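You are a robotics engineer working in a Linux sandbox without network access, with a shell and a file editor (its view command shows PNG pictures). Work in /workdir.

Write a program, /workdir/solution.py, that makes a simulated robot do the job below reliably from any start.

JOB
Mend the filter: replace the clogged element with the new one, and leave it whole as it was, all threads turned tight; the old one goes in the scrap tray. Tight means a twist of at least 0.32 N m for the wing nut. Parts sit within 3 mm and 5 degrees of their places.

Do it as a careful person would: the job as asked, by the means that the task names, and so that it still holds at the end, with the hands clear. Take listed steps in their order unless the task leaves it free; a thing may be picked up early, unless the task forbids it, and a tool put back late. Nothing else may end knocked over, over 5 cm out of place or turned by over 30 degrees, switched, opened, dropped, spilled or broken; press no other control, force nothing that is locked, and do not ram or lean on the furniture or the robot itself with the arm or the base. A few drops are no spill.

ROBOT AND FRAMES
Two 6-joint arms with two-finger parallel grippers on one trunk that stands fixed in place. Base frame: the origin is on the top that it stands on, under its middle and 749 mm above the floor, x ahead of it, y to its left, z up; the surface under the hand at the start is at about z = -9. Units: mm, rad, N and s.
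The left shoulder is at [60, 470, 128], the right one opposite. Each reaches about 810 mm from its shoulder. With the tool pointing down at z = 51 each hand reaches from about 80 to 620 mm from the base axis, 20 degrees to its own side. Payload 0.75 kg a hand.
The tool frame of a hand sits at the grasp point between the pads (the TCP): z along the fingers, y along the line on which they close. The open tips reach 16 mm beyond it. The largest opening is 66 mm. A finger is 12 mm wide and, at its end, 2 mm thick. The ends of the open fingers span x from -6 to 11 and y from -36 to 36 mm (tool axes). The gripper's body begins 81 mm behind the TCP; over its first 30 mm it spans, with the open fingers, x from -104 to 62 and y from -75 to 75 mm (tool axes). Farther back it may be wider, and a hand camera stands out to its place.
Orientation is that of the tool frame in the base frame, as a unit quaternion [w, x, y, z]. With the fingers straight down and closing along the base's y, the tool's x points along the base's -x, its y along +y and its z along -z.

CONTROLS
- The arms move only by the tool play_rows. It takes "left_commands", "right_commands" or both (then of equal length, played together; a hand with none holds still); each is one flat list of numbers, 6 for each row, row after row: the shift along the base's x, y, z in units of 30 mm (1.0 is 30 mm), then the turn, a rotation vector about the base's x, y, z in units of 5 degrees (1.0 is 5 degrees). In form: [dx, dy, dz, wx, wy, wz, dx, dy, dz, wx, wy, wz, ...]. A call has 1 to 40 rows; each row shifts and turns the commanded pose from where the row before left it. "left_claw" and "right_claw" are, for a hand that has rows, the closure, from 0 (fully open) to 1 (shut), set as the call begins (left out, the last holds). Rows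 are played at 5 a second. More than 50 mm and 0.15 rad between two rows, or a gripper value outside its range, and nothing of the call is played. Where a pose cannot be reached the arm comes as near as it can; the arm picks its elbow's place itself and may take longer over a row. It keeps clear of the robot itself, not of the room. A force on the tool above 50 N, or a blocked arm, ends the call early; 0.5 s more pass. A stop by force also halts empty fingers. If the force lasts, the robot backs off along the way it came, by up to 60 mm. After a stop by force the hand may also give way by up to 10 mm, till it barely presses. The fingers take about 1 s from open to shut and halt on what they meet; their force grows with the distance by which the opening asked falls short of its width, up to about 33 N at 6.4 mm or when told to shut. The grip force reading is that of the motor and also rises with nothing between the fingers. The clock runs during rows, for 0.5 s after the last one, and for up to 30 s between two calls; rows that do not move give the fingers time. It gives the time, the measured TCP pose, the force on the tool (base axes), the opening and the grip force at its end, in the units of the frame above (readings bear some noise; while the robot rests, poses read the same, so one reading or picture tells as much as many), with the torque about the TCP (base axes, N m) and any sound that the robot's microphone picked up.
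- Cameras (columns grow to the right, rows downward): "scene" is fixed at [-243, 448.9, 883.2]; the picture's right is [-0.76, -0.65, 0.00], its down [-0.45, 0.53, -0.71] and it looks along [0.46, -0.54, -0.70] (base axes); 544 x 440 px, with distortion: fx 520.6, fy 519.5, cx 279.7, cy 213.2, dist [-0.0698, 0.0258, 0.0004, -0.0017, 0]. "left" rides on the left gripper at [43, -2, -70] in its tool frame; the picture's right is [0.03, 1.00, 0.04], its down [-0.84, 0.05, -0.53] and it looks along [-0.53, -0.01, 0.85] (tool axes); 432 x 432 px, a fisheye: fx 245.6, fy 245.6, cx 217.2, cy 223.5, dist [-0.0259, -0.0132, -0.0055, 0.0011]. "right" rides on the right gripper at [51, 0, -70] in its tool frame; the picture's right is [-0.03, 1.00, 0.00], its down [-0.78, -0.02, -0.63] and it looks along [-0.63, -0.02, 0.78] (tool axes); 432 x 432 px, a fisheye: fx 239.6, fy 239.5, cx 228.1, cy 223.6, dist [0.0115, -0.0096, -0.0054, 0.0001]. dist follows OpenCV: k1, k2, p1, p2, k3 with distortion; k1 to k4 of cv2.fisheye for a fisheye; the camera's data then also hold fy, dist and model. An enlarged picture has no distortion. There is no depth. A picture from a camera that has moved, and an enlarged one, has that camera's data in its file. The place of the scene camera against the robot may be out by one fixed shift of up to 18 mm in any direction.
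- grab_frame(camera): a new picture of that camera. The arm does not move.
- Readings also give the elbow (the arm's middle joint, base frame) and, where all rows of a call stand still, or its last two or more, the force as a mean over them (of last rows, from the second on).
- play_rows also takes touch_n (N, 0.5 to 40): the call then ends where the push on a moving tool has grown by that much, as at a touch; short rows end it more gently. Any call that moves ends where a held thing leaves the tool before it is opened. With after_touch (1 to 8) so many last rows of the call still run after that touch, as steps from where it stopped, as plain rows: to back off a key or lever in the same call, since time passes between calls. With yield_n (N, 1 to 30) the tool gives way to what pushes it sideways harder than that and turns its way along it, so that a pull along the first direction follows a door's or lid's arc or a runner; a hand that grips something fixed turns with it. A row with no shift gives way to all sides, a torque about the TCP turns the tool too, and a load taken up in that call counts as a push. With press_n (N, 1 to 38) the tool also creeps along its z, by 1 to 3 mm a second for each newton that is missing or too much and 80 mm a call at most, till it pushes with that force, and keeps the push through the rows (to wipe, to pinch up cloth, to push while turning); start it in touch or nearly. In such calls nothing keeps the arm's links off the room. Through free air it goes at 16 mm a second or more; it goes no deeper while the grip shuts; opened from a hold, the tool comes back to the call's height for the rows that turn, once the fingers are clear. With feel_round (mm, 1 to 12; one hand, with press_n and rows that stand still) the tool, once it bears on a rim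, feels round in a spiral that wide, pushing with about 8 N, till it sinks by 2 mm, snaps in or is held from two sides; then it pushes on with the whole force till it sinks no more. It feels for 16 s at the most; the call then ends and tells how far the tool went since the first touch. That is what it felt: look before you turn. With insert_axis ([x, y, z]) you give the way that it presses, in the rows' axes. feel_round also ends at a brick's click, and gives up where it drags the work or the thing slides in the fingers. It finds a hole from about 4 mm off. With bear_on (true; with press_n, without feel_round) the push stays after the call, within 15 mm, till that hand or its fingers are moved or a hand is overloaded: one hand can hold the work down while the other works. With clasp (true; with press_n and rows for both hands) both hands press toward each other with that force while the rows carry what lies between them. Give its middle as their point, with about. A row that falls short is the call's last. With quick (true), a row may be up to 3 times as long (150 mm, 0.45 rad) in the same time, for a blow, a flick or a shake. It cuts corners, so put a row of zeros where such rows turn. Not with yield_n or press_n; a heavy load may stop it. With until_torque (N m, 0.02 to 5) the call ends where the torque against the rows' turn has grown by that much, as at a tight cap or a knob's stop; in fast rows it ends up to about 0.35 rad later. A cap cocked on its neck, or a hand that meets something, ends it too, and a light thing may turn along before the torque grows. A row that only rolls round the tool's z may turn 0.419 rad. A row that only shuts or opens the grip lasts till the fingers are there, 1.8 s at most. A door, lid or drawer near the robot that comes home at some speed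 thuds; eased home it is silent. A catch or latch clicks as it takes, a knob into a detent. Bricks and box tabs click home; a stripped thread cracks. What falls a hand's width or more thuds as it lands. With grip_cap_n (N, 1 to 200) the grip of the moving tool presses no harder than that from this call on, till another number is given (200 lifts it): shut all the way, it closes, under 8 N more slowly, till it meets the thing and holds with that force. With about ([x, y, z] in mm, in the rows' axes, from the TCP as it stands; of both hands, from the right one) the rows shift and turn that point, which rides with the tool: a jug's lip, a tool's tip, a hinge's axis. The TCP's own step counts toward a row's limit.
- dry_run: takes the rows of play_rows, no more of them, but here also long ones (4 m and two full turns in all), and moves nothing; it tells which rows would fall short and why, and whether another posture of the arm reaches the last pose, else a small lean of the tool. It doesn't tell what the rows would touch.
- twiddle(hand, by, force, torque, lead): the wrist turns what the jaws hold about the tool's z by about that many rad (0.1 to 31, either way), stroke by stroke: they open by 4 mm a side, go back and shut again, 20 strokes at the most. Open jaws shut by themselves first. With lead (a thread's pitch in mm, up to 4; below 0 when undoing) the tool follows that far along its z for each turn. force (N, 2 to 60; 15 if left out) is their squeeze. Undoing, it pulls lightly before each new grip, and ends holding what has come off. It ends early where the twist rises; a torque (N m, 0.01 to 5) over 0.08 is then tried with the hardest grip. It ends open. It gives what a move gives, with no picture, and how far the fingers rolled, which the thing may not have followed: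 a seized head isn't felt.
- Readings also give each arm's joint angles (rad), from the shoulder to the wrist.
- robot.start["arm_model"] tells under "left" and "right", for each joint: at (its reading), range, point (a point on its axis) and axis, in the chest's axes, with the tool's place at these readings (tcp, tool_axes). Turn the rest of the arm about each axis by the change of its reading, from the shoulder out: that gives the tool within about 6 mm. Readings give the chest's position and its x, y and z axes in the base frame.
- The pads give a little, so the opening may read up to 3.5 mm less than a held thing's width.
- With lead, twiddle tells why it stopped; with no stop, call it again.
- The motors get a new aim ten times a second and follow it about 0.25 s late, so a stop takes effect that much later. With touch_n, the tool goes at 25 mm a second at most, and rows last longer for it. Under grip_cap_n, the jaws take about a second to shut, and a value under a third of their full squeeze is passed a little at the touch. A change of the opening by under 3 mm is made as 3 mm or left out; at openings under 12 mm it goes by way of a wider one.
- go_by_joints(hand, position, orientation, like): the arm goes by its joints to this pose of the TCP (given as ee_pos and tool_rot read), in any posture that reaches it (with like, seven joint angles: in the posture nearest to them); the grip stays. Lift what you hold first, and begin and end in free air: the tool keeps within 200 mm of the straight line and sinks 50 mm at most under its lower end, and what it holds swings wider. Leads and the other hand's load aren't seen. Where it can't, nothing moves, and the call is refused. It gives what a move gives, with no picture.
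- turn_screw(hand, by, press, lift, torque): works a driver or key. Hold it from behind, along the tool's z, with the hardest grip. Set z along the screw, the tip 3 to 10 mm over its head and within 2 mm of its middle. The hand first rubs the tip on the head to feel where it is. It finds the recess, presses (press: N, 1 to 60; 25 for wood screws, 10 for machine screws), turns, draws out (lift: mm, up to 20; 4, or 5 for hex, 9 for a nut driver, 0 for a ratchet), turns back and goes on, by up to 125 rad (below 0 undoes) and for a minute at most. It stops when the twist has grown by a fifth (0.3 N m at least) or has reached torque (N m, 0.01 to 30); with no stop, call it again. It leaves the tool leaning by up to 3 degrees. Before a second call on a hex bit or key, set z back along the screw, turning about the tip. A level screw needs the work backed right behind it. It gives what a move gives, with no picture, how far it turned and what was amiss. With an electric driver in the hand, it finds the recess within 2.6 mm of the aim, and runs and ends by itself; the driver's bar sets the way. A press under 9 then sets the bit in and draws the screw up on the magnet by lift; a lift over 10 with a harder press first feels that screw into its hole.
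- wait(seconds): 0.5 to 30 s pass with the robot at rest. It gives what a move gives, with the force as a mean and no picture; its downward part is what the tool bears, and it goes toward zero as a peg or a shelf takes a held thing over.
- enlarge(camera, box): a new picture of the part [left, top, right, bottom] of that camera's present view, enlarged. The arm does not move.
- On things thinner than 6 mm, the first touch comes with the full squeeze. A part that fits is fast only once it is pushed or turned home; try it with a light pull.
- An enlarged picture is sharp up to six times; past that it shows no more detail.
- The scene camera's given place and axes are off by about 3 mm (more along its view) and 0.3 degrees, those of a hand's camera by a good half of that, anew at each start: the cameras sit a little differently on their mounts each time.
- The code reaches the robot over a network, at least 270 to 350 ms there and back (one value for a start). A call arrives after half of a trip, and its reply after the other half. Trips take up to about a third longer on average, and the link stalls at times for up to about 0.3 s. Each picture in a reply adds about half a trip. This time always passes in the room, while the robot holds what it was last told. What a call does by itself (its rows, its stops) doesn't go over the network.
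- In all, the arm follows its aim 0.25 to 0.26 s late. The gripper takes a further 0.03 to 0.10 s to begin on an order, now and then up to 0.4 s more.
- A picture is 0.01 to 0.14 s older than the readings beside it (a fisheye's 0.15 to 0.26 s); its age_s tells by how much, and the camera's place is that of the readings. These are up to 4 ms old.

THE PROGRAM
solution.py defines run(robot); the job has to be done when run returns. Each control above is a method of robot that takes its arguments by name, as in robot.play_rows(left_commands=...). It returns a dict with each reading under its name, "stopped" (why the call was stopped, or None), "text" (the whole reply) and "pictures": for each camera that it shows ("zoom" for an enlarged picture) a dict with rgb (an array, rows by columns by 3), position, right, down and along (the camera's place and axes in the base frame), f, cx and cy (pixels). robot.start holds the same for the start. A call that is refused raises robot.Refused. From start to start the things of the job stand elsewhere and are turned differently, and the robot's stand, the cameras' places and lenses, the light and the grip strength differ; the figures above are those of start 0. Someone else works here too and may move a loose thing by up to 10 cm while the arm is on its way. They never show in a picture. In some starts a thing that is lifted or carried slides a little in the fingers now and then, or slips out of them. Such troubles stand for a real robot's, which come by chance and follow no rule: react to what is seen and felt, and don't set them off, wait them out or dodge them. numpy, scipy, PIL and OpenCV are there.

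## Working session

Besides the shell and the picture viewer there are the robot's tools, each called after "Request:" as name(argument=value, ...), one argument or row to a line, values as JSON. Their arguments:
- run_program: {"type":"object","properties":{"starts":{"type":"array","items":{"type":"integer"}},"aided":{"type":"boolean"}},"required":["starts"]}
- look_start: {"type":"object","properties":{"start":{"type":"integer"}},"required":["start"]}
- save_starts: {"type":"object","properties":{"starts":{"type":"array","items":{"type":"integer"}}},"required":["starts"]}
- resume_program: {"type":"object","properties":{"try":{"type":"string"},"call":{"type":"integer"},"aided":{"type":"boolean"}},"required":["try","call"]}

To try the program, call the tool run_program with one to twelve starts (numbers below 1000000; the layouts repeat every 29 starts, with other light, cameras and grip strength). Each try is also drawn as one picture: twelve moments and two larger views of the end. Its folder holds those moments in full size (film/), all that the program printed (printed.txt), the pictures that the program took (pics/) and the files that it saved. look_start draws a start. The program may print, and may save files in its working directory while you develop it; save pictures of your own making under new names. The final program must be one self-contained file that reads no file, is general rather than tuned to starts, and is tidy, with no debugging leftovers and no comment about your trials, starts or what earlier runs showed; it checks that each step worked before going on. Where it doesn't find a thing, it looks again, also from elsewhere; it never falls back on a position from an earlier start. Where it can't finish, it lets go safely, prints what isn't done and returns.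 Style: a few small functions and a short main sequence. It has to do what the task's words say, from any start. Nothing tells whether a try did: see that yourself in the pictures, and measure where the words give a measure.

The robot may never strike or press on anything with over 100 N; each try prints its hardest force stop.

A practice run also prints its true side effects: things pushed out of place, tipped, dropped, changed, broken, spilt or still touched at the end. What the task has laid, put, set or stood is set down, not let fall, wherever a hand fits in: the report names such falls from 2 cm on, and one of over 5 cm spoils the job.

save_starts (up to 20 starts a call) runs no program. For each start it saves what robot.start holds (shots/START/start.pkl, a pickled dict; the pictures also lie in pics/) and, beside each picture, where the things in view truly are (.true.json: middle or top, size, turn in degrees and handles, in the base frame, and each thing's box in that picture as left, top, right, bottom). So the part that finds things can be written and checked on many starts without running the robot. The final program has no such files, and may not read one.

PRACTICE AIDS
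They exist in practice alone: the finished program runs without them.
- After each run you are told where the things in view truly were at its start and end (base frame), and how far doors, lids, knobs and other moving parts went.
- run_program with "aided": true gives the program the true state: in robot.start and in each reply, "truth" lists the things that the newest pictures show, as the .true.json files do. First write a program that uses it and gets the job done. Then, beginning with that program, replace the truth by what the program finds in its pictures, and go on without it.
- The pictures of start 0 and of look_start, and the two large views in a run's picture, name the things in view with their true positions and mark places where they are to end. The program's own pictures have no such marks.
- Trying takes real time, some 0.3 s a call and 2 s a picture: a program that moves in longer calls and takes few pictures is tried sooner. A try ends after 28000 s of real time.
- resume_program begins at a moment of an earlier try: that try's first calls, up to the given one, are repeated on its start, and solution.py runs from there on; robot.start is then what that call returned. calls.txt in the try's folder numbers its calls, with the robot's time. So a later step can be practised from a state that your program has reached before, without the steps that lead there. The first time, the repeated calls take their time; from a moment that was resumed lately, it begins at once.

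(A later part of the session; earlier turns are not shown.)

Request:
run_program(
  starts=[181,182,183,184,185,186,187,188,189,190,191,199],
)

```text
start 181: the program ran to its end; ended at 1796 s after 869 calls; force stops 0; side effects: none; picture: runs/050_start181/film.png
truly, at the start (base frame, mm): new element middle [152.0, -165.0, 25.0], turned -155.0 degrees; sight ring middle [126.0, -19.0, 103.0], turned -92.0 degrees; filter cover middle [126.0, -19.0, 123.0], turned -92.0 degrees; wing nut middle [126.0, -19.0, 144.0], turned 69.0 degrees; clogged element middle [126.0, -19.0, 61.0], turned -92.0 degrees; scrap tray top [6.0, 170.0, 0.0], turned -121.0 degrees; leaflet middle [414.0, -88.0, 125.0], turned -91.0 degrees; scrap tray middle [6.0, 170.0, 14.0], turned -121.0 degrees
truly, at the end (base frame, mm): new element middle [125.0, -19.0, 61.0], turned -157.0 degrees; sight ring middle [125.0, -20.0, 103.0], turned -90.0 degrees; filter cover middle [125.0, -20.0, 123.0], turned -92.0 degrees; wing nut middle [126.0, -19.0, 142.0], turned -94.0 degrees; clogged element middle [7.0, 180.0, 29.0], turned -111.0 degrees; scrap tray top [6.0, 170.0, 0.0], turned -121.0 degrees; leaflet middle [414.0, -88.0, 125.0], turned -91.0 degrees; diesel filter box middle [489.0, 483.0, 31.0], turned -84.0 degrees; scrap tray middle [6.0, 170.0, 14.0], turned -121.0 degrees; test oil bottle middle [503.0, -633.0, 101.0], turned -73.0 degrees
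Mishap: the old element is not where it was expected
Done

start 182: the program ran to its end; ended at 1558 s after 833 calls; force stops 0; side effects: none; picture: runs/050_start182/film.png
truly, at the start (base frame, mm): new element middle [79.0, -125.0, 24.0], turned -12.0 degrees; sight ring middle [264.0, -121.0, 100.0], turned -85.0 degrees; filter cover middle [264.0, -121.0, 120.0], turned -85.0 degrees; wing nut middle [264.0, -121.0, 140.0], turned 101.0 degrees; clogged element middle [264.0, -121.0, 59.0], turned -85.0 degrees; scrap tray top [183.0, 126.0, 0.0], turned -87.0 degrees; diesel filter box middle [534.0, 558.0, 28.0], turned -44.0 degrees; leaflet middle [525.0, -47.0, 120.0], turned -97.0 degrees; diesel filter box middle [600.0, 466.0, 28.0], turned -80.0 degrees
truly, at the end (base frame, mm): new element middle [264.0, -120.0, 59.0], turned -5.0 degrees; sight ring middle [264.0, -120.0, 100.0], turned -74.0 degrees; filter cover middle [264.0, -121.0, 120.0], turned -85.0 degrees; wing nut middle [264.0, -121.0, 138.0], turned 176.0 degrees; clogged element middle [181.0, 134.0, 28.0], turned -66.0 degrees; scrap tray top [183.0, 126.0, 0.0], turned -87.0 degrees; scrap tray middle [183.0, 126.0, 14.0], turned -87.0 degrees
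Mishap: the sight ring is not where it was expected
Done

start 183: the program ran to its end; ended at 1482 s after 769 calls; force stops 0; side effects: none; picture: runs/050_start183/film.png
truly, at the start (base frame, mm): new element middle [122.0, -169.0, 25.0], turned 65.0 degrees; sight ring middle [295.0, -73.0, 109.0], turned -88.0 degrees; filter cover middle [295.0, -73.0, 131.0], turned -88.0 degrees; wing nut middle [295.0, -73.0, 154.0], turned 26.0 degrees; clogged element middle [295.0, -73.0, 64.0], turned -88.0 degrees; scrap tray top [178.0, 194.0, -3.0], turned -75.0 degrees; scrap tray middle [178.0, 194.0, 10.0], turned -75.0 degrees; leaflet middle [603.0, -100.0, 136.0], turned -88.0 degrees
truly, at the end (base frame, mm): new element middle [295.0, -72.0, 64.0], turned 47.0 degrees; sight ring middle [295.0, -73.0, 109.0], turned -88.0 degrees; filter cover middle [296.0, -72.0, 131.0], turned -89.0 degrees; wing nut middle [295.0, -73.0, 152.0], turned 104.0 degrees; clogged element middle [175.0, 196.0, 29.0], turned -88.0 degrees; scrap tray top [178.0, 194.0, -3.0], turned -75.0 degrees; scrap tray middle [178.0, 194.0, 10.0], turned -75.0 degrees
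Done

start 184: the program ran to its end; ended at 1525 s after 761 calls; force stops 0; side effects: none; picture: runs/050_start184/film.png
truly, at the start (base frame, mm): new element middle [137.0, -177.0, 22.0], turned 133.0 degrees; sight ring middle [257.0, -152.0, 97.0], turned -94.0 degrees; filter cover middle [257.0, -152.0, 116.0], turned -94.0 degrees; wing nut middle [257.0, -152.0, 134.0], turned -94.0 degrees; clogged element middle [257.0, -152.0, 57.0], turned -94.0 degrees; scrap tray top [296.0, 211.0, -2.0], turned -150.0 degrees; leaflet middle [457.0, -181.0, 119.0], turned -88.0 degrees; diesel filter box middle [634.0, 360.0, 28.0], turned -98.0 degrees; diesel filter box middle [671.0, 491.0, 28.0], turned -76.0 degrees; scrap tray middle [296.0, 211.0, 11.0], turned -150.0 degrees
truly, at the end (base frame, mm): new element middle [256.0, -150.0, 57.0], turned 103.0 degrees; sight ring middle [256.0, -152.0, 97.0], turned -109.0 degrees; filter cover middle [256.0, -151.0, 116.0], turned -113.0 degrees; wing nut middle [257.0, -152.0, 134.0], turned -135.0 degrees; clogged element middle [297.0, 210.0, 26.0], turned -47.0 degrees; scrap tray top [296.0, 211.0, -2.0], turned -150.0 degrees; scrap tray middle [296.0, 211.0, 11.0], turned -150.0 degrees; leaflet middle [457.0, -181.0, 119.0], turned -88.0 degrees
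Done

start 185: the program ran to its end; ended at 1578 s after 810 calls; force stops 0; side effects: none; picture: runs/050_start185/film.png
truly, at the start (base frame, mm): new element middle [54.0, -214.0, 24.0], turned 68.0 degrees; sight ring middle [207.0, -120.0, 97.0], turned -86.0 degrees; filter cover middle [207.0, -120.0, 116.0], turned -86.0 degrees; wing nut middle [207.0, -120.0, 134.0], turned -86.0 degrees; clogged element middle [207.0, -120.0, 58.0], turned -86.0 degrees; scrap tray top [255.0, 147.0, 1.0], turned -86.0 degrees; diesel filter box middle [507.0, 571.0, 31.0], turned -85.0 degrees; diesel filter box middle [563.0, 449.0, 31.0], turned -96.0 degrees; leaflet middle [485.0, -139.0, 122.0], turned -104.0 degrees; test oil bottle middle [600.0, -623.0, 109.0], turned -42.0 degrees
truly, at the end (base frame, mm): new element middle [206.0, -119.0, 58.0], turned 35.0 degrees; sight ring middle [207.0, -119.0, 97.0], turned -95.0 degrees; filter cover middle [206.0, -119.0, 115.0], turned -131.0 degrees; wing nut middle [207.0, -120.0, 133.0], turned -178.0 degrees; clogged element middle [253.0, 149.0, 28.0], turned -69.0 degrees; scrap tray middle [255.0, 147.0, 15.0], turned -86.0 degrees; leaflet middle [485.0, -139.0, 122.0], turned -104.0 degrees; diesel filter box middle [563.0, 449.0, 31.0], turned -96.0 degrees; diesel filter box middle [507.0, 571.0, 31.0], turned -85.0 degrees
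Mishap: the wing nut is not where it was expected
Done

start 186: the program ran to its end; ended at 1337 s after 719 calls; force stops 0; side effects: none; picture: runs/050_start186/film.png
truly, at the start (base frame, mm): new element middle [311.0, -330.0, 25.0], turned -67.0 degrees; sight ring middle [277.0, -138.0, 108.0], turned -89.0 degrees; filter cover middle [277.0, -138.0, 129.0], turned -89.0 degrees; wing nut middle [277.0, -138.0, 153.0], turned 149.0 degrees; clogged element middle [277.0, -138.0, 63.0], turned -89.0 degrees; scrap tray top [283.0, 131.0, -2.0], turned -98.0 degrees; leaflet middle [501.0, -46.0, 125.0], turned -95.0 degrees; diesel filter box middle [622.0, 398.0, 31.0], turned -60.0 degrees
truly, at the end (base frame, mm): new element middle [276.0, -136.0, 63.0], turned -44.0 degrees; sight ring middle [276.0, -137.0, 108.0], turned -88.0 degrees; filter cover middle [276.0, -138.0, 129.0], turned -89.0 degrees; wing nut middle [277.0, -138.0, 150.0], turned 50.0 degrees; clogged element middle [282.0, 142.0, 29.0], turned -99.0 degrees; scrap tray top [283.0, 131.0, -2.0], turned -98.0 degrees; scrap tray middle [283.0, 131.0, 11.0], turned -98.0 degrees
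Done

start 187: the program ran to its end; ended at 1571 s after 810 calls; force stops 0; side effects: none; picture: runs/050_start187/film.png
truly, at the start (base frame, mm): new element middle [299.0, -220.0, 29.0], turned 130.0 degrees; sight ring middle [277.0, -43.0, 108.0], turned -88.0 degrees; filter cover middle [277.0, -43.0, 128.0], turned -88.0 degrees; wing nut middle [277.0, -43.0, 149.0], turned 40.0 degrees; clogged element middle [277.0, -43.0, 66.0], turned -88.0 degrees; scrap tray top [316.0, 298.0, 4.0], turned -56.0 degrees; scrap tray middle [316.0, 298.0, 17.0], turned -56.0 degrees; leaflet middle [603.0, -31.0, 133.0], turned -92.0 degrees
truly, at the end (base frame, mm): new element middle [277.0, -43.0, 66.0], turned 146.0 degrees; sight ring middle [276.0, -43.0, 108.0], turned -89.0 degrees; filter cover middle [277.0, -42.0, 128.0], turned -84.0 degrees; wing nut middle [277.0, -43.0, 148.0], turned -24.0 degrees; clogged element middle [314.0, 296.0, 33.0], turned -52.0 degrees; scrap tray top [316.0, 298.0, 4.0], turned -56.0 degrees; scrap tray middle [316.0, 298.0, 17.0], turned -56.0 degrees
Mishap: stopped in row 19 (right hand): the held thing left the tool; the commanded pose is now the measured one
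Done

start 188: the program ran to its end; ended at 1606 s after 837 calls; force stops 0; side effects: none; picture: runs/050_start188/film.png
truly, at the start (base frame, mm): new element middle [244.0, -76.0, 17.0], turned 110.0 degrees; sight ring middle [189.0, 35.0, 90.0], turned -88.0 degrees; filter cover middle [189.0, 35.0, 108.0], turned -88.0 degrees; wing nut middle [189.0, 35.0, 128.0], turned -121.0 degrees; clogged element middle [189.0, 35.0, 51.0], turned -88.0 degrees; scrap tray top [203.0, 288.0, -5.0], turned -91.0 degrees; leaflet middle [464.0, 159.0, 113.0], turned -73.0 degrees; scrap tray middle [203.0, 288.0, 8.0], turned -91.0 degrees; test oil bottle middle [533.0, -564.0, 98.0], turned -86.0 degrees
truly, at the end (base frame, mm): new element middle [190.0, 34.0, 51.0], turned 132.0 degrees; sight ring middle [189.0, 34.0, 90.0], turned -89.0 degrees; filter cover middle [190.0, 34.0, 108.0], turned -88.0 degrees; wing nut middle [189.0, 35.0, 126.0], turned 148.0 degrees; clogged element middle [200.0, 289.0, 21.0], turned -67.0 degrees; scrap tray top [203.0, 288.0, -5.0], turned -91.0 degrees; scrap tray middle [203.0, 288.0, 8.0], turned -91.0 degrees; leaflet middle [464.0, 159.0, 113.0], turned -73.0 degrees; test oil bottle middle [533.0, -564.0, 98.0], turned -86.0 degrees
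Done

start 189: the program ran to its end; ended at 1583 s after 850 calls; force stops 0; side effects: none; picture: runs/050_start189/film.png
truly, at the start (base frame, mm): new element middle [171.0, -258.0, 22.0], turned -16.0 degrees; sight ring middle [223.0, -97.0, 99.0], turned -87.0 degrees; filter cover middle [223.0, -97.0, 118.0], turned -87.0 degrees; wing nut middle [223.0, -97.0, 137.0], turned -87.0 degrees; clogged element middle [223.0, -97.0, 57.0], turned -87.0 degrees; scrap tray top [101.0, 195.0, -2.0], turned -124.0 degrees; leaflet middle [498.0, -178.0, 125.0], turned -69.0 degrees; diesel filter box middle [579.0, 442.0, 27.0], turned -109.0 degrees; diesel filter box middle [584.0, 588.0, 27.0], turned -86.0 degrees
truly, at the end (base frame, mm): new element middle [223.0, -98.0, 57.0], turned -12.0 degrees; sight ring middle [224.0, -98.0, 99.0], turned -87.0 degrees; filter cover middle [224.0, -97.0, 118.0], turned -87.0 degrees; wing nut middle [223.0, -97.0, 137.0], turned 129.0 degrees; clogged element middle [99.0, 191.0, 26.0], turned -95.0 degrees; scrap tray top [102.0, 193.0, -2.0], turned -124.0 degrees; leaflet middle [498.0, -178.0, 125.0], turned -69.0 degrees; scrap tray middle [102.0, 193.0, 12.0], turned -124.0 degrees
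Done

start 190: the program ran to its end; ended at 1423 s after 734 calls; force stops 0; side effects: none; picture: runs/050_start190/film.png
truly, at the start (base frame, mm): new element middle [155.0, -274.0, 28.0], turned -106.0 degrees; sight ring middle [235.0, -138.0, 108.0], turned -88.0 degrees; filter cover middle [235.0, -138.0, 128.0], turned -88.0 degrees; wing nut middle [235.0, -138.0, 148.0], turned -88.0 degrees; clogged element middle [235.0, -138.0, 65.0], turned -88.0 degrees; scrap tray top [209.0, 155.0, 3.0], turned -84.0 degrees; diesel filter box middle [577.0, 419.0, 34.0], turned -112.0 degrees; diesel filter box middle [581.0, 539.0, 34.0], turned -100.0 degrees; leaflet middle [492.0, -68.0, 123.0], turned -101.0 degrees
truly, at the end (base frame, mm): new element middle [235.0, -137.0, 65.0], turned -109.0 degrees; sight ring middle [235.0, -137.0, 108.0], turned -89.0 degrees; filter cover middle [236.0, -137.0, 128.0], turned -90.0 degrees; wing nut middle [235.0, -138.0, 148.0], turned 157.0 degrees; clogged element middle [210.0, 153.0, 32.0], turned -57.0 degrees; scrap tray top [209.0, 155.0, 3.0], turned -84.0 degrees; scrap tray middle [209.0, 155.0, 16.0], turned -84.0 degrees; diesel filter box middle [577.0, 419.0, 34.0], turned -112.0 degrees; leaflet middle [492.0, -68.0, 123.0], turned -101.0 degrees
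Done

start 191: the program ran to its end; ended at 1447 s after 772 calls; force stops 0; side effects: none; picture: runs/050_start191/film.png
truly, at the start (base frame, mm): new element middle [219.0, -194.0, 18.0], turned -108.0 degrees; sight ring middle [210.0, -57.0, 93.0], turned -96.0 degrees; filter cover middle [210.0, -57.0, 113.0], turned -96.0 degrees; wing nut middle [210.0, -57.0, 133.0], turned -134.0 degrees; clogged element middle [210.0, -57.0, 53.0], turned -96.0 degrees; scrap tray top [175.0, 248.0, -6.0], turned -107.0 degrees; leaflet middle [453.0, 21.0, 121.0], turned -89.0 degrees; scrap tray middle [175.0, 248.0, 7.0], turned -107.0 degrees
truly, at the end (base frame, mm): new element middle [211.0, -57.0, 53.0], turned -75.0 degrees; sight ring middle [211.0, -57.0, 93.0], turned -96.0 degrees; filter cover middle [211.0, -57.0, 113.0], turned -96.0 degrees; wing nut middle [210.0, -57.0, 131.0], turned 144.0 degrees; clogged element middle [176.0, 248.0, 22.0], turned -85.0 degrees; scrap tray top [175.0, 248.0, -6.0], turned -107.0 degrees; scrap tray middle [175.0, 248.0, 7.0], turned -107.0 degrees
Done

start 199: the program ran to its end; ended at 1559 s after 799 calls; force stops 0; side effects: none; picture: runs/050_start199/film.png
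truly, at the start (base frame, mm): new element middle [168.0, -352.0, 26.0], turned -116.0 degrees; sight ring middle [225.0, -166.0, 110.0], turned -97.0 degrees; filter cover middle [225.0, -166.0, 131.0], turned -97.0 degrees; wing nut middle [225.0, -166.0, 152.0], turned -97.0 degrees; clogged element middle [225.0, -166.0, 64.0], turned -97.0 degrees; scrap tray top [145.0, 119.0, -2.0], turned -94.0 degrees; leaflet middle [449.0, -177.0, 138.0], turned -107.0 degrees
truly, at the end (base frame, mm): new element middle [225.0, -166.0, 64.0], turned -106.0 degrees; sight ring middle [225.0, -165.0, 110.0], turned -96.0 degrees; filter cover middle [224.0, -166.0, 131.0], turned -97.0 degrees; wing nut middle [225.0, -166.0, 152.0], turned 147.0 degrees; clogged element middle [145.0, 133.0, 29.0], turned -65.0 degrees; scrap tray top [145.0, 119.0, -2.0], turned -94.0 degrees; leaflet middle [449.0, -177.0, 138.0], turned -107.0 degrees; scrap tray middle [145.0, 119.0, 11.0], turned -94.0 degrees
Done
```

View /workdir/runs/050_start187/film.png

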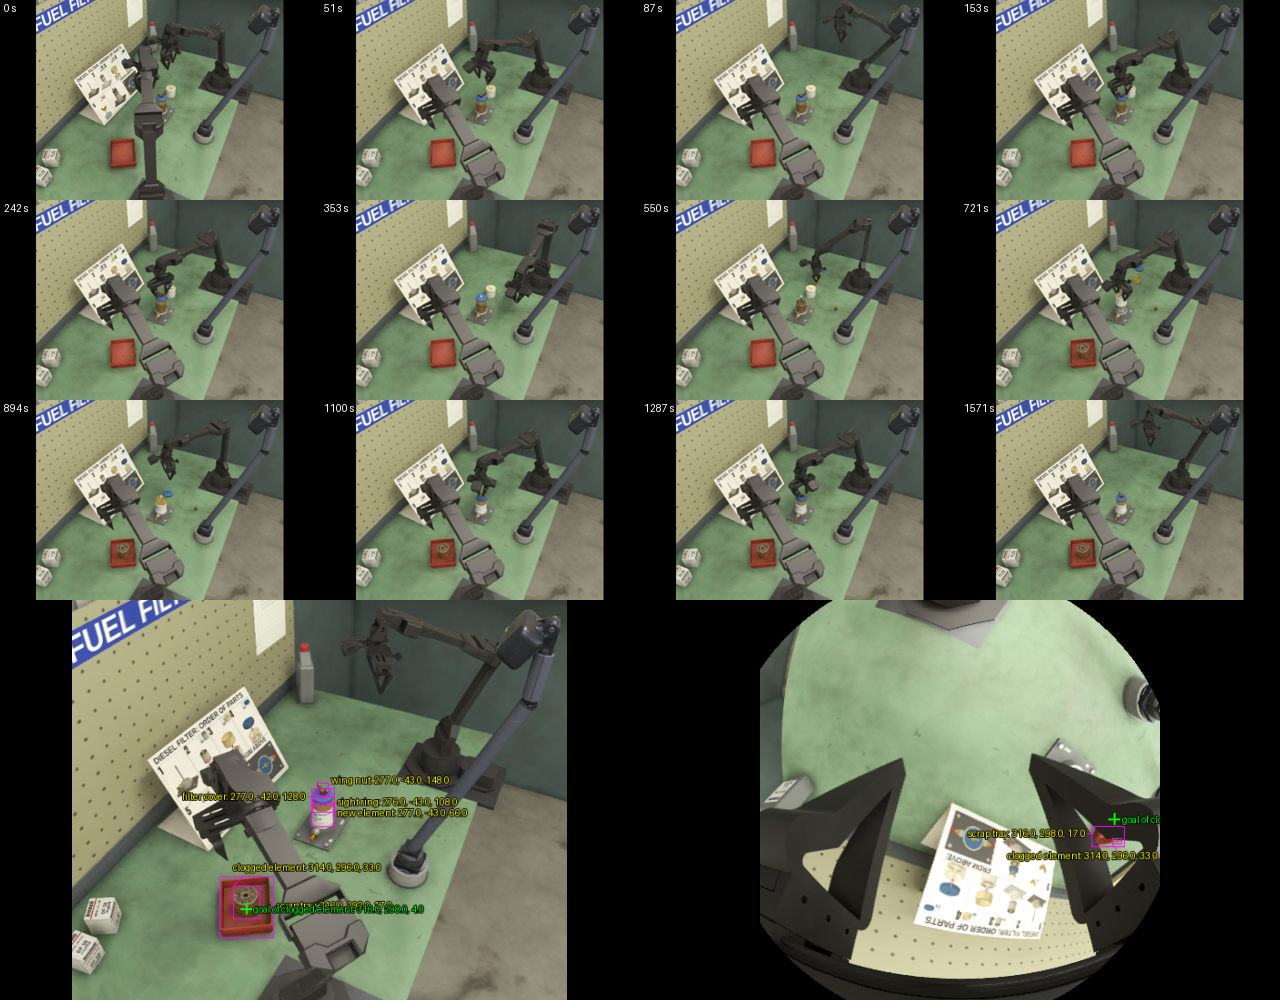

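```bash
cd /workdir; cat runs/050_start187/printed.txt; grep -n -i "left the tool" runs/050_start187/calls.txt | head; ls runs/050_start187 runs/050_start181; sed -n 1,5p runs/050_start187/calls.txt | cut -c1-300
```

```text
Mishap: stopped in row 19 (right hand): the held thing left the tool; the commanded pose is now the measured one
Done
runs/050_start181:
calls.txt
film
film.png
pics
printed.txt
solution.py

runs/050_start187:
calls.txt
film
film.png
pics
printed.txt
solution.py
1 0.9 s go_by_joints
2 2.0 s go_by_joints
3 6.1 s play_rows
4 6.5 s enlarge
5 11.7 s play_rows
```

View /workdir/runs/050_start181/film.png

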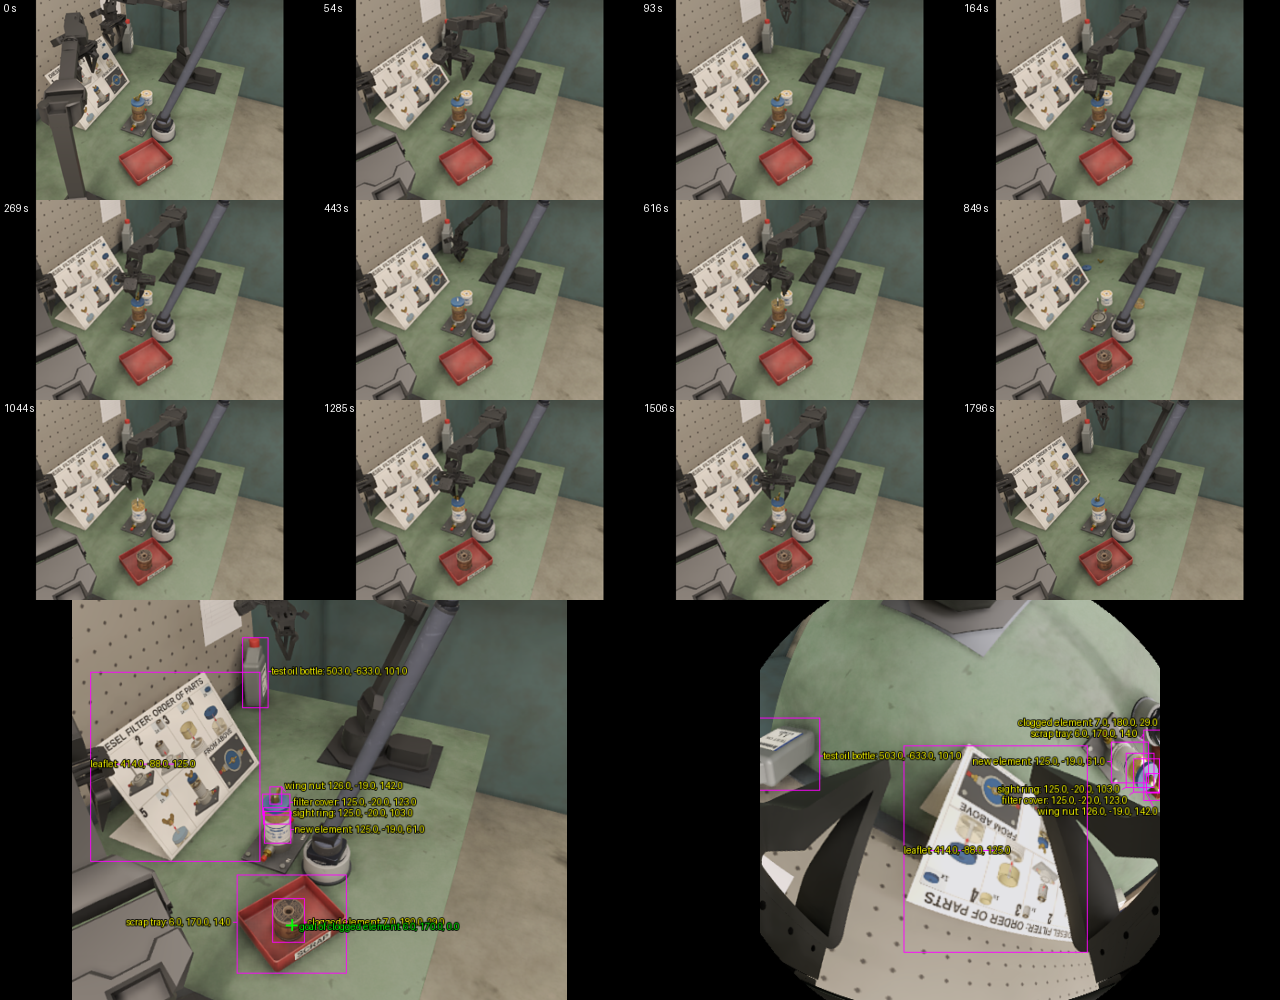

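Request:
run_program(
  starts=[192,193,194,195,196,197,198,200,201,202,203,204],
)

```text
start 192: the program ran to its end; ended at 1491 s after 785 calls; force stops 0; side effects: none; picture: runs/051_start192/film.png
truly, at the start (base frame, mm): new element middle [175.0, -47.0, 22.0], turned 113.0 degrees; sight ring middle [299.0, -42.0, 94.0], turned -86.0 degrees; filter cover middle [299.0, -42.0, 113.0], turned -86.0 degrees; wing nut middle [299.0, -42.0, 131.0], turned -86.0 degrees; clogged element middle [299.0, -42.0, 55.0], turned -86.0 degrees; scrap tray top [233.0, 169.0, -1.0], turned -113.0 degrees; scrap tray middle [233.0, 169.0, 11.0], turned -113.0 degrees; leaflet middle [532.0, -123.0, 122.0], turned -68.0 degrees
truly, at the end (base frame, mm): new element middle [298.0, -42.0, 55.0], turned 98.0 degrees; sight ring middle [299.0, -42.0, 94.0], turned -86.0 degrees; filter cover middle [298.0, -43.0, 113.0], turned -86.0 degrees; wing nut middle [299.0, -42.0, 131.0], turned 172.0 degrees; clogged element middle [233.0, 168.0, 26.0], turned -82.0 degrees; scrap tray top [233.0, 169.0, -1.0], turned -113.0 degrees; scrap tray middle [233.0, 169.0, 11.0], turned -113.0 degrees; leaflet middle [532.0, -123.0, 122.0], turned -68.0 degrees
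Done

start 193: the program ran to its end; ended at 1498 s after 778 calls; force stops 0; side effects: none; picture: runs/051_start193/film.png
truly, at the start (base frame, mm): new element middle [245.0, -329.0, 22.0], turned -55.0 degrees; sight ring middle [247.0, -91.0, 97.0], turned -84.0 degrees; filter cover middle [247.0, -91.0, 117.0], turned -84.0 degrees; wing nut middle [247.0, -91.0, 138.0], turned 127.0 degrees; clogged element middle [247.0, -91.0, 57.0], turned -84.0 degrees; scrap tray top [111.0, 179.0, -3.0], turned -90.0 degrees; diesel filter box middle [515.0, 603.0, 28.0], turned -57.0 degrees; diesel filter box middle [583.0, 456.0, 28.0], turned -62.0 degrees; leaflet middle [535.0, -169.0, 128.0], turned -99.0 degrees; test oil bottle middle [617.0, -617.0, 99.0], turned -37.0 degrees
truly, at the end (base frame, mm): new element middle [247.0, -90.0, 57.0], turned -28.0 degrees; sight ring middle [247.0, -91.0, 97.0], turned -84.0 degrees; filter cover middle [246.0, -91.0, 117.0], turned -85.0 degrees; wing nut middle [247.0, -91.0, 135.0], turned 174.0 degrees; clogged element middle [112.0, 176.0, 26.0], turned -93.0 degrees; scrap tray top [111.0, 179.0, -3.0], turned -90.0 degrees; scrap tray middle [111.0, 179.0, 10.0], turned -90.0 degrees; leaflet middle [535.0, -169.0, 128.0], turned -99.0 degrees
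Mishap: the new element is not where it was expected
Done

start 194: the program ran to its end; ended at 1876 s after 975 calls; force stops 0; side effects: us filter cover was dropped, not set down; picture: runs/051_start194/film.png
truly, at the start (base frame, mm): new element middle [197.0, -210.0, 24.0], turned -122.0 degrees; sight ring middle [285.0, -118.0, 102.0], turned -95.0 degrees; filter cover middle [285.0, -118.0, 122.0], turned -95.0 degrees; wing nut middle [285.0, -118.0, 142.0], turned 108.0 degrees; clogged element middle [285.0, -118.0, 60.0], turned -95.0 degrees; scrap tray top [234.0, 207.0, 0.0], turned -99.0 degrees; leaflet middle [534.0, -177.0, 138.0], turned -80.0 degrees; scrap tray middle [234.0, 207.0, 14.0], turned -99.0 degrees
truly, at the end (base frame, mm): new element middle [197.0, -210.0, 24.0], turned -122.0 degrees; sight ring middle [285.0, -118.0, 102.0], turned -95.0 degrees; filter cover middle [319.0, -292.0, 3.0], turned 130.0 degrees; wing nut middle [348.0, -393.0, 3.0], turned 58.0 degrees; clogged element middle [285.0, -118.0, 60.0], turned -95.0 degrees; scrap tray top [234.0, 207.0, 0.0], turned -99.0 degrees; scrap tray middle [234.0, 207.0, 14.0], turned -99.0 degrees; leaflet middle [534.0, -177.0, 138.0], turned -80.0 degrees
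Mishap: stopped in row 13 (right hand): the held thing left the tool; the commanded pose is now the measured one
Mishap: the cover was not found
Mishap: the cover was not found
Mishap: the cover was not found
Mishap: the cover was not found
Mishap: the cover was not found
Mishap: the cover was not found
Stopped: the cover could not be handled
Not done: take off the cover; take off the sight ring; put the old element in the tray; fit the new element; refit the sight ring; refit the cover; screw the wing nut on tight

start 195: the program ran to its end; ended at 1514 s after 780 calls; force stops 0; side effects: none; picture: runs/051_start195/film.png
truly, at the start (base frame, mm): new element middle [58.0, -207.0, 30.0], turned 41.0 degrees; sight ring middle [227.0, -140.0, 112.0], turned -94.0 degrees; filter cover middle [227.0, -140.0, 133.0], turned -94.0 degrees; wing nut middle [227.0, -140.0, 153.0], turned -94.0 degrees; clogged element middle [227.0, -140.0, 67.0], turned -94.0 degrees; scrap tray top [272.0, 182.0, 3.0], turned -82.0 degrees; leaflet middle [475.0, -211.0, 128.0], turned -95.0 degrees; scrap tray middle [272.0, 182.0, 18.0], turned -82.0 degrees; diesel filter box middle [614.0, 514.0, 31.0], turned -94.0 degrees
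truly, at the end (base frame, mm): new element middle [226.0, -140.0, 67.0], turned 14.0 degrees; sight ring middle [226.0, -139.0, 112.0], turned -94.0 degrees; filter cover middle [226.0, -140.0, 132.0], turned -94.0 degrees; wing nut middle [227.0, -140.0, 153.0], turned 150.0 degrees; clogged element middle [273.0, 182.0, 34.0], turned -47.0 degrees; scrap tray top [273.0, 182.0, 3.0], turned -82.0 degrees; leaflet middle [475.0, -211.0, 128.0], turned -95.0 degrees; scrap tray middle [273.0, 182.0, 18.0], turned -82.0 degrees
Done

start 196: the program ran to its end; ended at 1513 s after 788 calls; force stops 0; side effects: none; picture: runs/051_start196/film.png
truly, at the start (base frame, mm): new element middle [222.0, -291.0, 22.0], turned -98.0 degrees; sight ring middle [251.0, -5.0, 105.0], turned -88.0 degrees; filter cover middle [251.0, -5.0, 127.0], turned -88.0 degrees; wing nut middle [251.0, -5.0, 148.0], turned -100.0 degrees; clogged element middle [251.0, -5.0, 61.0], turned -88.0 degrees; scrap tray top [317.0, 303.0, -5.0], turned -58.0 degrees; leaflet middle [531.0, -93.0, 129.0], turned -91.0 degrees; scrap tray middle [317.0, 303.0, 8.0], turned -58.0 degrees
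truly, at the end (base frame, mm): new element middle [251.0, -4.0, 61.0], turned -80.0 degrees; sight ring middle [251.0, -5.0, 105.0], turned -88.0 degrees; filter cover middle [251.0, -5.0, 127.0], turned -88.0 degrees; wing nut middle [251.0, -5.0, 147.0], turned -74.0 degrees; clogged element middle [314.0, 304.0, 26.0], turned -52.0 degrees; scrap tray top [317.0, 303.0, -5.0], turned -58.0 degrees; scrap tray middle [317.0, 303.0, 8.0], turned -58.0 degrees
Done

start 197: the program ran to its end; ended at 1848 s after 953 calls; force stops 0; side effects: none; picture: runs/051_start197/film.png
truly, at the start (base frame, mm): new element middle [262.0, -177.0, 21.0], turned -172.0 degrees; sight ring middle [299.0, 35.0, 94.0], turned -88.0 degrees; filter cover middle [299.0, 35.0, 113.0], turned -88.0 degrees; wing nut middle [299.0, 35.0, 133.0], turned 107.0 degrees; clogged element middle [299.0, 35.0, 55.0], turned -88.0 degrees; scrap tray top [312.0, 255.0, -2.0], turned -92.0 degrees; scrap tray middle [312.0, 255.0, 13.0], turned -92.0 degrees; leaflet middle [580.0, 115.0, 128.0], turned -102.0 degrees
truly, at the end (base frame, mm): new element middle [300.0, 36.0, 55.0], turned -163.0 degrees; sight ring middle [299.0, 35.0, 94.0], turned -89.0 degrees; filter cover middle [299.0, 36.0, 113.0], turned -120.0 degrees; wing nut middle [299.0, 35.0, 131.0], turned 38.0 degrees; clogged element middle [310.0, 254.0, 25.0], turned -68.0 degrees; scrap tray top [312.0, 255.0, -2.0], turned -92.0 degrees; scrap tray middle [312.0, 255.0, 13.0], turned -92.0 degrees
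Done

start 198: the program ran to its end; ended at 1991 s after 777 calls; force stops 0; side effects: none; picture: runs/051_start198/film.png
truly, at the start (base frame, mm): new element middle [138.0, -176.0, 22.0], turned 126.0 degrees; sight ring middle [265.0, 16.0, 103.0], turned -88.0 degrees; filter cover middle [265.0, 16.0, 124.0], turned -88.0 degrees; wing nut middle [265.0, 16.0, 144.0], turned -88.0 degrees; clogged element middle [265.0, 16.0, 59.0], turned -88.0 degrees; scrap tray top [390.0, 350.0, -4.0], turned -68.0 degrees; scrap tray middle [390.0, 350.0, 9.0], turned -68.0 degrees; leaflet middle [465.0, -8.0, 116.0], turned -84.0 degrees
truly, at the end (base frame, mm): new element middle [138.0, -176.0, 22.0], turned 126.0 degrees; sight ring middle [265.0, 16.0, 103.0], turned -88.0 degrees; filter cover middle [265.0, 16.0, 124.0], turned -88.0 degrees; wing nut middle [85.0, 18.0, -1.0], turned -132.0 degrees; clogged element middle [265.0, 16.0, 59.0], turned -88.0 degrees; scrap tray top [390.0, 350.0, -4.0], turned -68.0 degrees; scrap tray middle [390.0, 350.0, 9.0], turned -68.0 degrees
Mishap: stopped in row 13 (left hand): the held thing left the tool; the commanded pose is now the measured one
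Mishap: the wing nut was not found
Mishap: no hand gets at the wing nut
Mishap: the wing nut was not found
Mishap: no hand gets at the wing nut
Mishap: no hand gets at the wing nut
Mishap: the wing nut was not found
Stopped: the wing nut could not be handled
Not done: take off the wing nut; take off the cover; take off the sight ring; put the old element in the tray; fit the new element; refit the sight ring; refit the cover; screw the wing nut on tight

start 200: the program ran to its end; ended at 1618 s after 831 calls; force stops 0; side effects: none; picture: runs/051_start200/film.png
truly, at the start (base frame, mm): new element middle [223.0, -323.0, 24.0], turned -64.0 degrees; sight ring middle [175.0, -5.0, 101.0], turned -83.0 degrees; filter cover middle [175.0, -5.0, 120.0], turned -83.0 degrees; wing nut middle [175.0, -5.0, 140.0], turned -83.0 degrees; clogged element middle [175.0, -5.0, 60.0], turned -83.0 degrees; scrap tray top [189.0, 279.0, 0.0], turned -47.0 degrees; leaflet middle [416.0, -91.0, 137.0], turned -69.0 degrees; scrap tray middle [189.0, 279.0, 14.0], turned -47.0 degrees
truly, at the end (base frame, mm): new element middle [174.0, -5.0, 60.0], turned -31.0 degrees; sight ring middle [174.0, -4.0, 101.0], turned -83.0 degrees; filter cover middle [174.0, -5.0, 120.0], turned -79.0 degrees; wing nut middle [175.0, -5.0, 139.0], turned -53.0 degrees; clogged element middle [187.0, 280.0, 28.0], turned -63.0 degrees; scrap tray top [189.0, 279.0, 0.0], turned -47.0 degrees; scrap tray middle [189.0, 279.0, 14.0], turned -47.0 degrees; leaflet middle [416.0, -91.0, 137.0], turned -69.0 degrees; diesel filter box middle [462.0, 543.0, 31.0], turned -60.0 degrees
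Done

start 201: the program ran to its end; ended at 1702 s after 874 calls; force stops 0; side effects: none; picture: runs/051_start201/film.png
truly, at the start (base frame, mm): new element middle [270.0, -130.0, 29.0], turned 159.0 degrees; sight ring middle [278.0, 27.0, 108.0], turned -87.0 degrees; filter cover middle [278.0, 27.0, 129.0], turned -87.0 degrees; wing nut middle [278.0, 27.0, 150.0], turned -2.0 degrees; clogged element middle [278.0, 27.0, 66.0], turned -87.0 degrees; scrap tray top [317.0, 260.0, 3.0], turned -71.0 degrees; scrap tray middle [317.0, 260.0, 16.0], turned -71.0 degrees; leaflet middle [558.0, 182.0, 124.0], turned -96.0 degrees
truly, at the end (base frame, mm): new element middle [278.0, 28.0, 66.0], turned 167.0 degrees; sight ring middle [277.0, 28.0, 108.0], turned -86.0 degrees; filter cover middle [277.0, 28.0, 129.0], turned -86.0 degrees; wing nut middle [278.0, 27.0, 148.0], turned -132.0 degrees; clogged element middle [315.0, 263.0, 33.0], turned -62.0 degrees; scrap tray top [317.0, 260.0, 3.0], turned -71.0 degrees; scrap tray middle [317.0, 260.0, 16.0], turned -71.0 degrees; leaflet middle [558.0, 182.0, 124.0], turned -96.0 degrees
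Done

start 202: the program ran to its end; ended at 1733 s after 883 calls; force stops 0; side effects: none; picture: runs/051_start202/film.png
truly, at the start (base frame, mm): new element middle [233.0, -32.0, 21.0], turned 75.0 degrees; sight ring middle [317.0, 29.0, 94.0], turned -89.0 degrees; filter cover middle [317.0, 29.0, 113.0], turned -89.0 degrees; wing nut middle [317.0, 29.0, 131.0], turned -89.0 degrees; clogged element middle [317.0, 29.0, 54.0], turned -89.0 degrees; scrap tray top [164.0, 268.0, -3.0], turned -119.0 degrees; scrap tray middle [164.0, 268.0, 10.0], turned -119.0 degrees; leaflet middle [519.0, -3.0, 136.0], turned -97.0 degrees; test oil bottle middle [639.0, -531.0, 108.0], turned -107.0 degrees
truly, at the end (base frame, mm): new element middle [318.0, 30.0, 54.0], turned 72.0 degrees; sight ring middle [317.0, 29.0, 94.0], turned -98.0 degrees; filter cover middle [318.0, 30.0, 113.0], turned -99.0 degrees; wing nut middle [317.0, 29.0, 131.0], turned 164.0 degrees; clogged element middle [166.0, 265.0, 24.0], turned -138.0 degrees; scrap tray top [164.0, 268.0, -3.0], turned -119.0 degrees; scrap tray middle [164.0, 268.0, 10.0], turned -119.0 degrees
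Done

start 203: the program ran to its end; ended at 1429 s after 742 calls; force stops 0; side effects: none; picture: runs/051_start203/film.png
truly, at the start (base frame, mm): new element middle [213.0, -194.0, 21.0], turned -161.0 degrees; sight ring middle [310.0, -165.0, 104.0], turned -86.0 degrees; filter cover middle [310.0, -165.0, 125.0], turned -86.0 degrees; wing nut middle [310.0, -165.0, 148.0], turned 155.0 degrees; clogged element middle [310.0, -165.0, 59.0], turned -86.0 degrees; scrap tray top [182.0, 94.0, -5.0], turned -56.0 degrees; diesel filter box middle [606.0, 526.0, 26.0], turned -118.0 degrees; diesel filter box middle [623.0, 416.0, 26.0], turned -98.0 degrees
truly, at the end (base frame, mm): new element middle [310.0, -165.0, 59.0], turned -151.0 degrees; sight ring middle [309.0, -165.0, 104.0], turned -90.0 degrees; filter cover middle [309.0, -165.0, 125.0], turned -90.0 degrees; wing nut middle [310.0, -165.0, 145.0], turned 149.0 degrees; clogged element middle [186.0, 103.0, 25.0], turned -60.0 degrees; scrap tray top [182.0, 94.0, -5.0], turned -56.0 degrees; scrap tray middle [182.0, 94.0, 8.0], turned -56.0 degrees
Done

start 204: the program ran to its end; ended at 1393 s after 739 calls; force stops 0; side effects: none; picture: runs/051_start204/film.png
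truly, at the start (base frame, mm): new element middle [421.0, -239.0, 27.0], turned -70.0 degrees; sight ring middle [333.0, -55.0, 107.0], turned -87.0 degrees; filter cover middle [333.0, -55.0, 128.0], turned -87.0 degrees; wing nut middle [333.0, -55.0, 150.0], turned 118.0 degrees; clogged element middle [333.0, -55.0, 64.0], turned -87.0 degrees; scrap tray top [200.0, 102.0, 1.0], turned -61.0 degrees; diesel filter box middle [659.0, 515.0, 33.0], turned -62.0 degrees; diesel filter box middle [624.0, 637.0, 33.0], turned -26.0 degrees; scrap tray middle [200.0, 102.0, 14.0], turned -61.0 degrees
truly, at the end (base frame, mm): new element middle [333.0, -55.0, 64.0], turned -38.0 degrees; sight ring middle [332.0, -56.0, 107.0], turned -85.0 degrees; filter cover middle [332.0, -56.0, 128.0], turned -87.0 degrees; wing nut middle [333.0, -55.0, 147.0], turned -67.0 degrees; clogged element middle [196.0, 107.0, 31.0], turned -69.0 degrees; scrap tray top [200.0, 102.0, 1.0], turned -61.0 degrees; scrap tray middle [200.0, 102.0, 14.0], turned -61.0 degrees
Mishap: the new element is not where it was expected
Done
```

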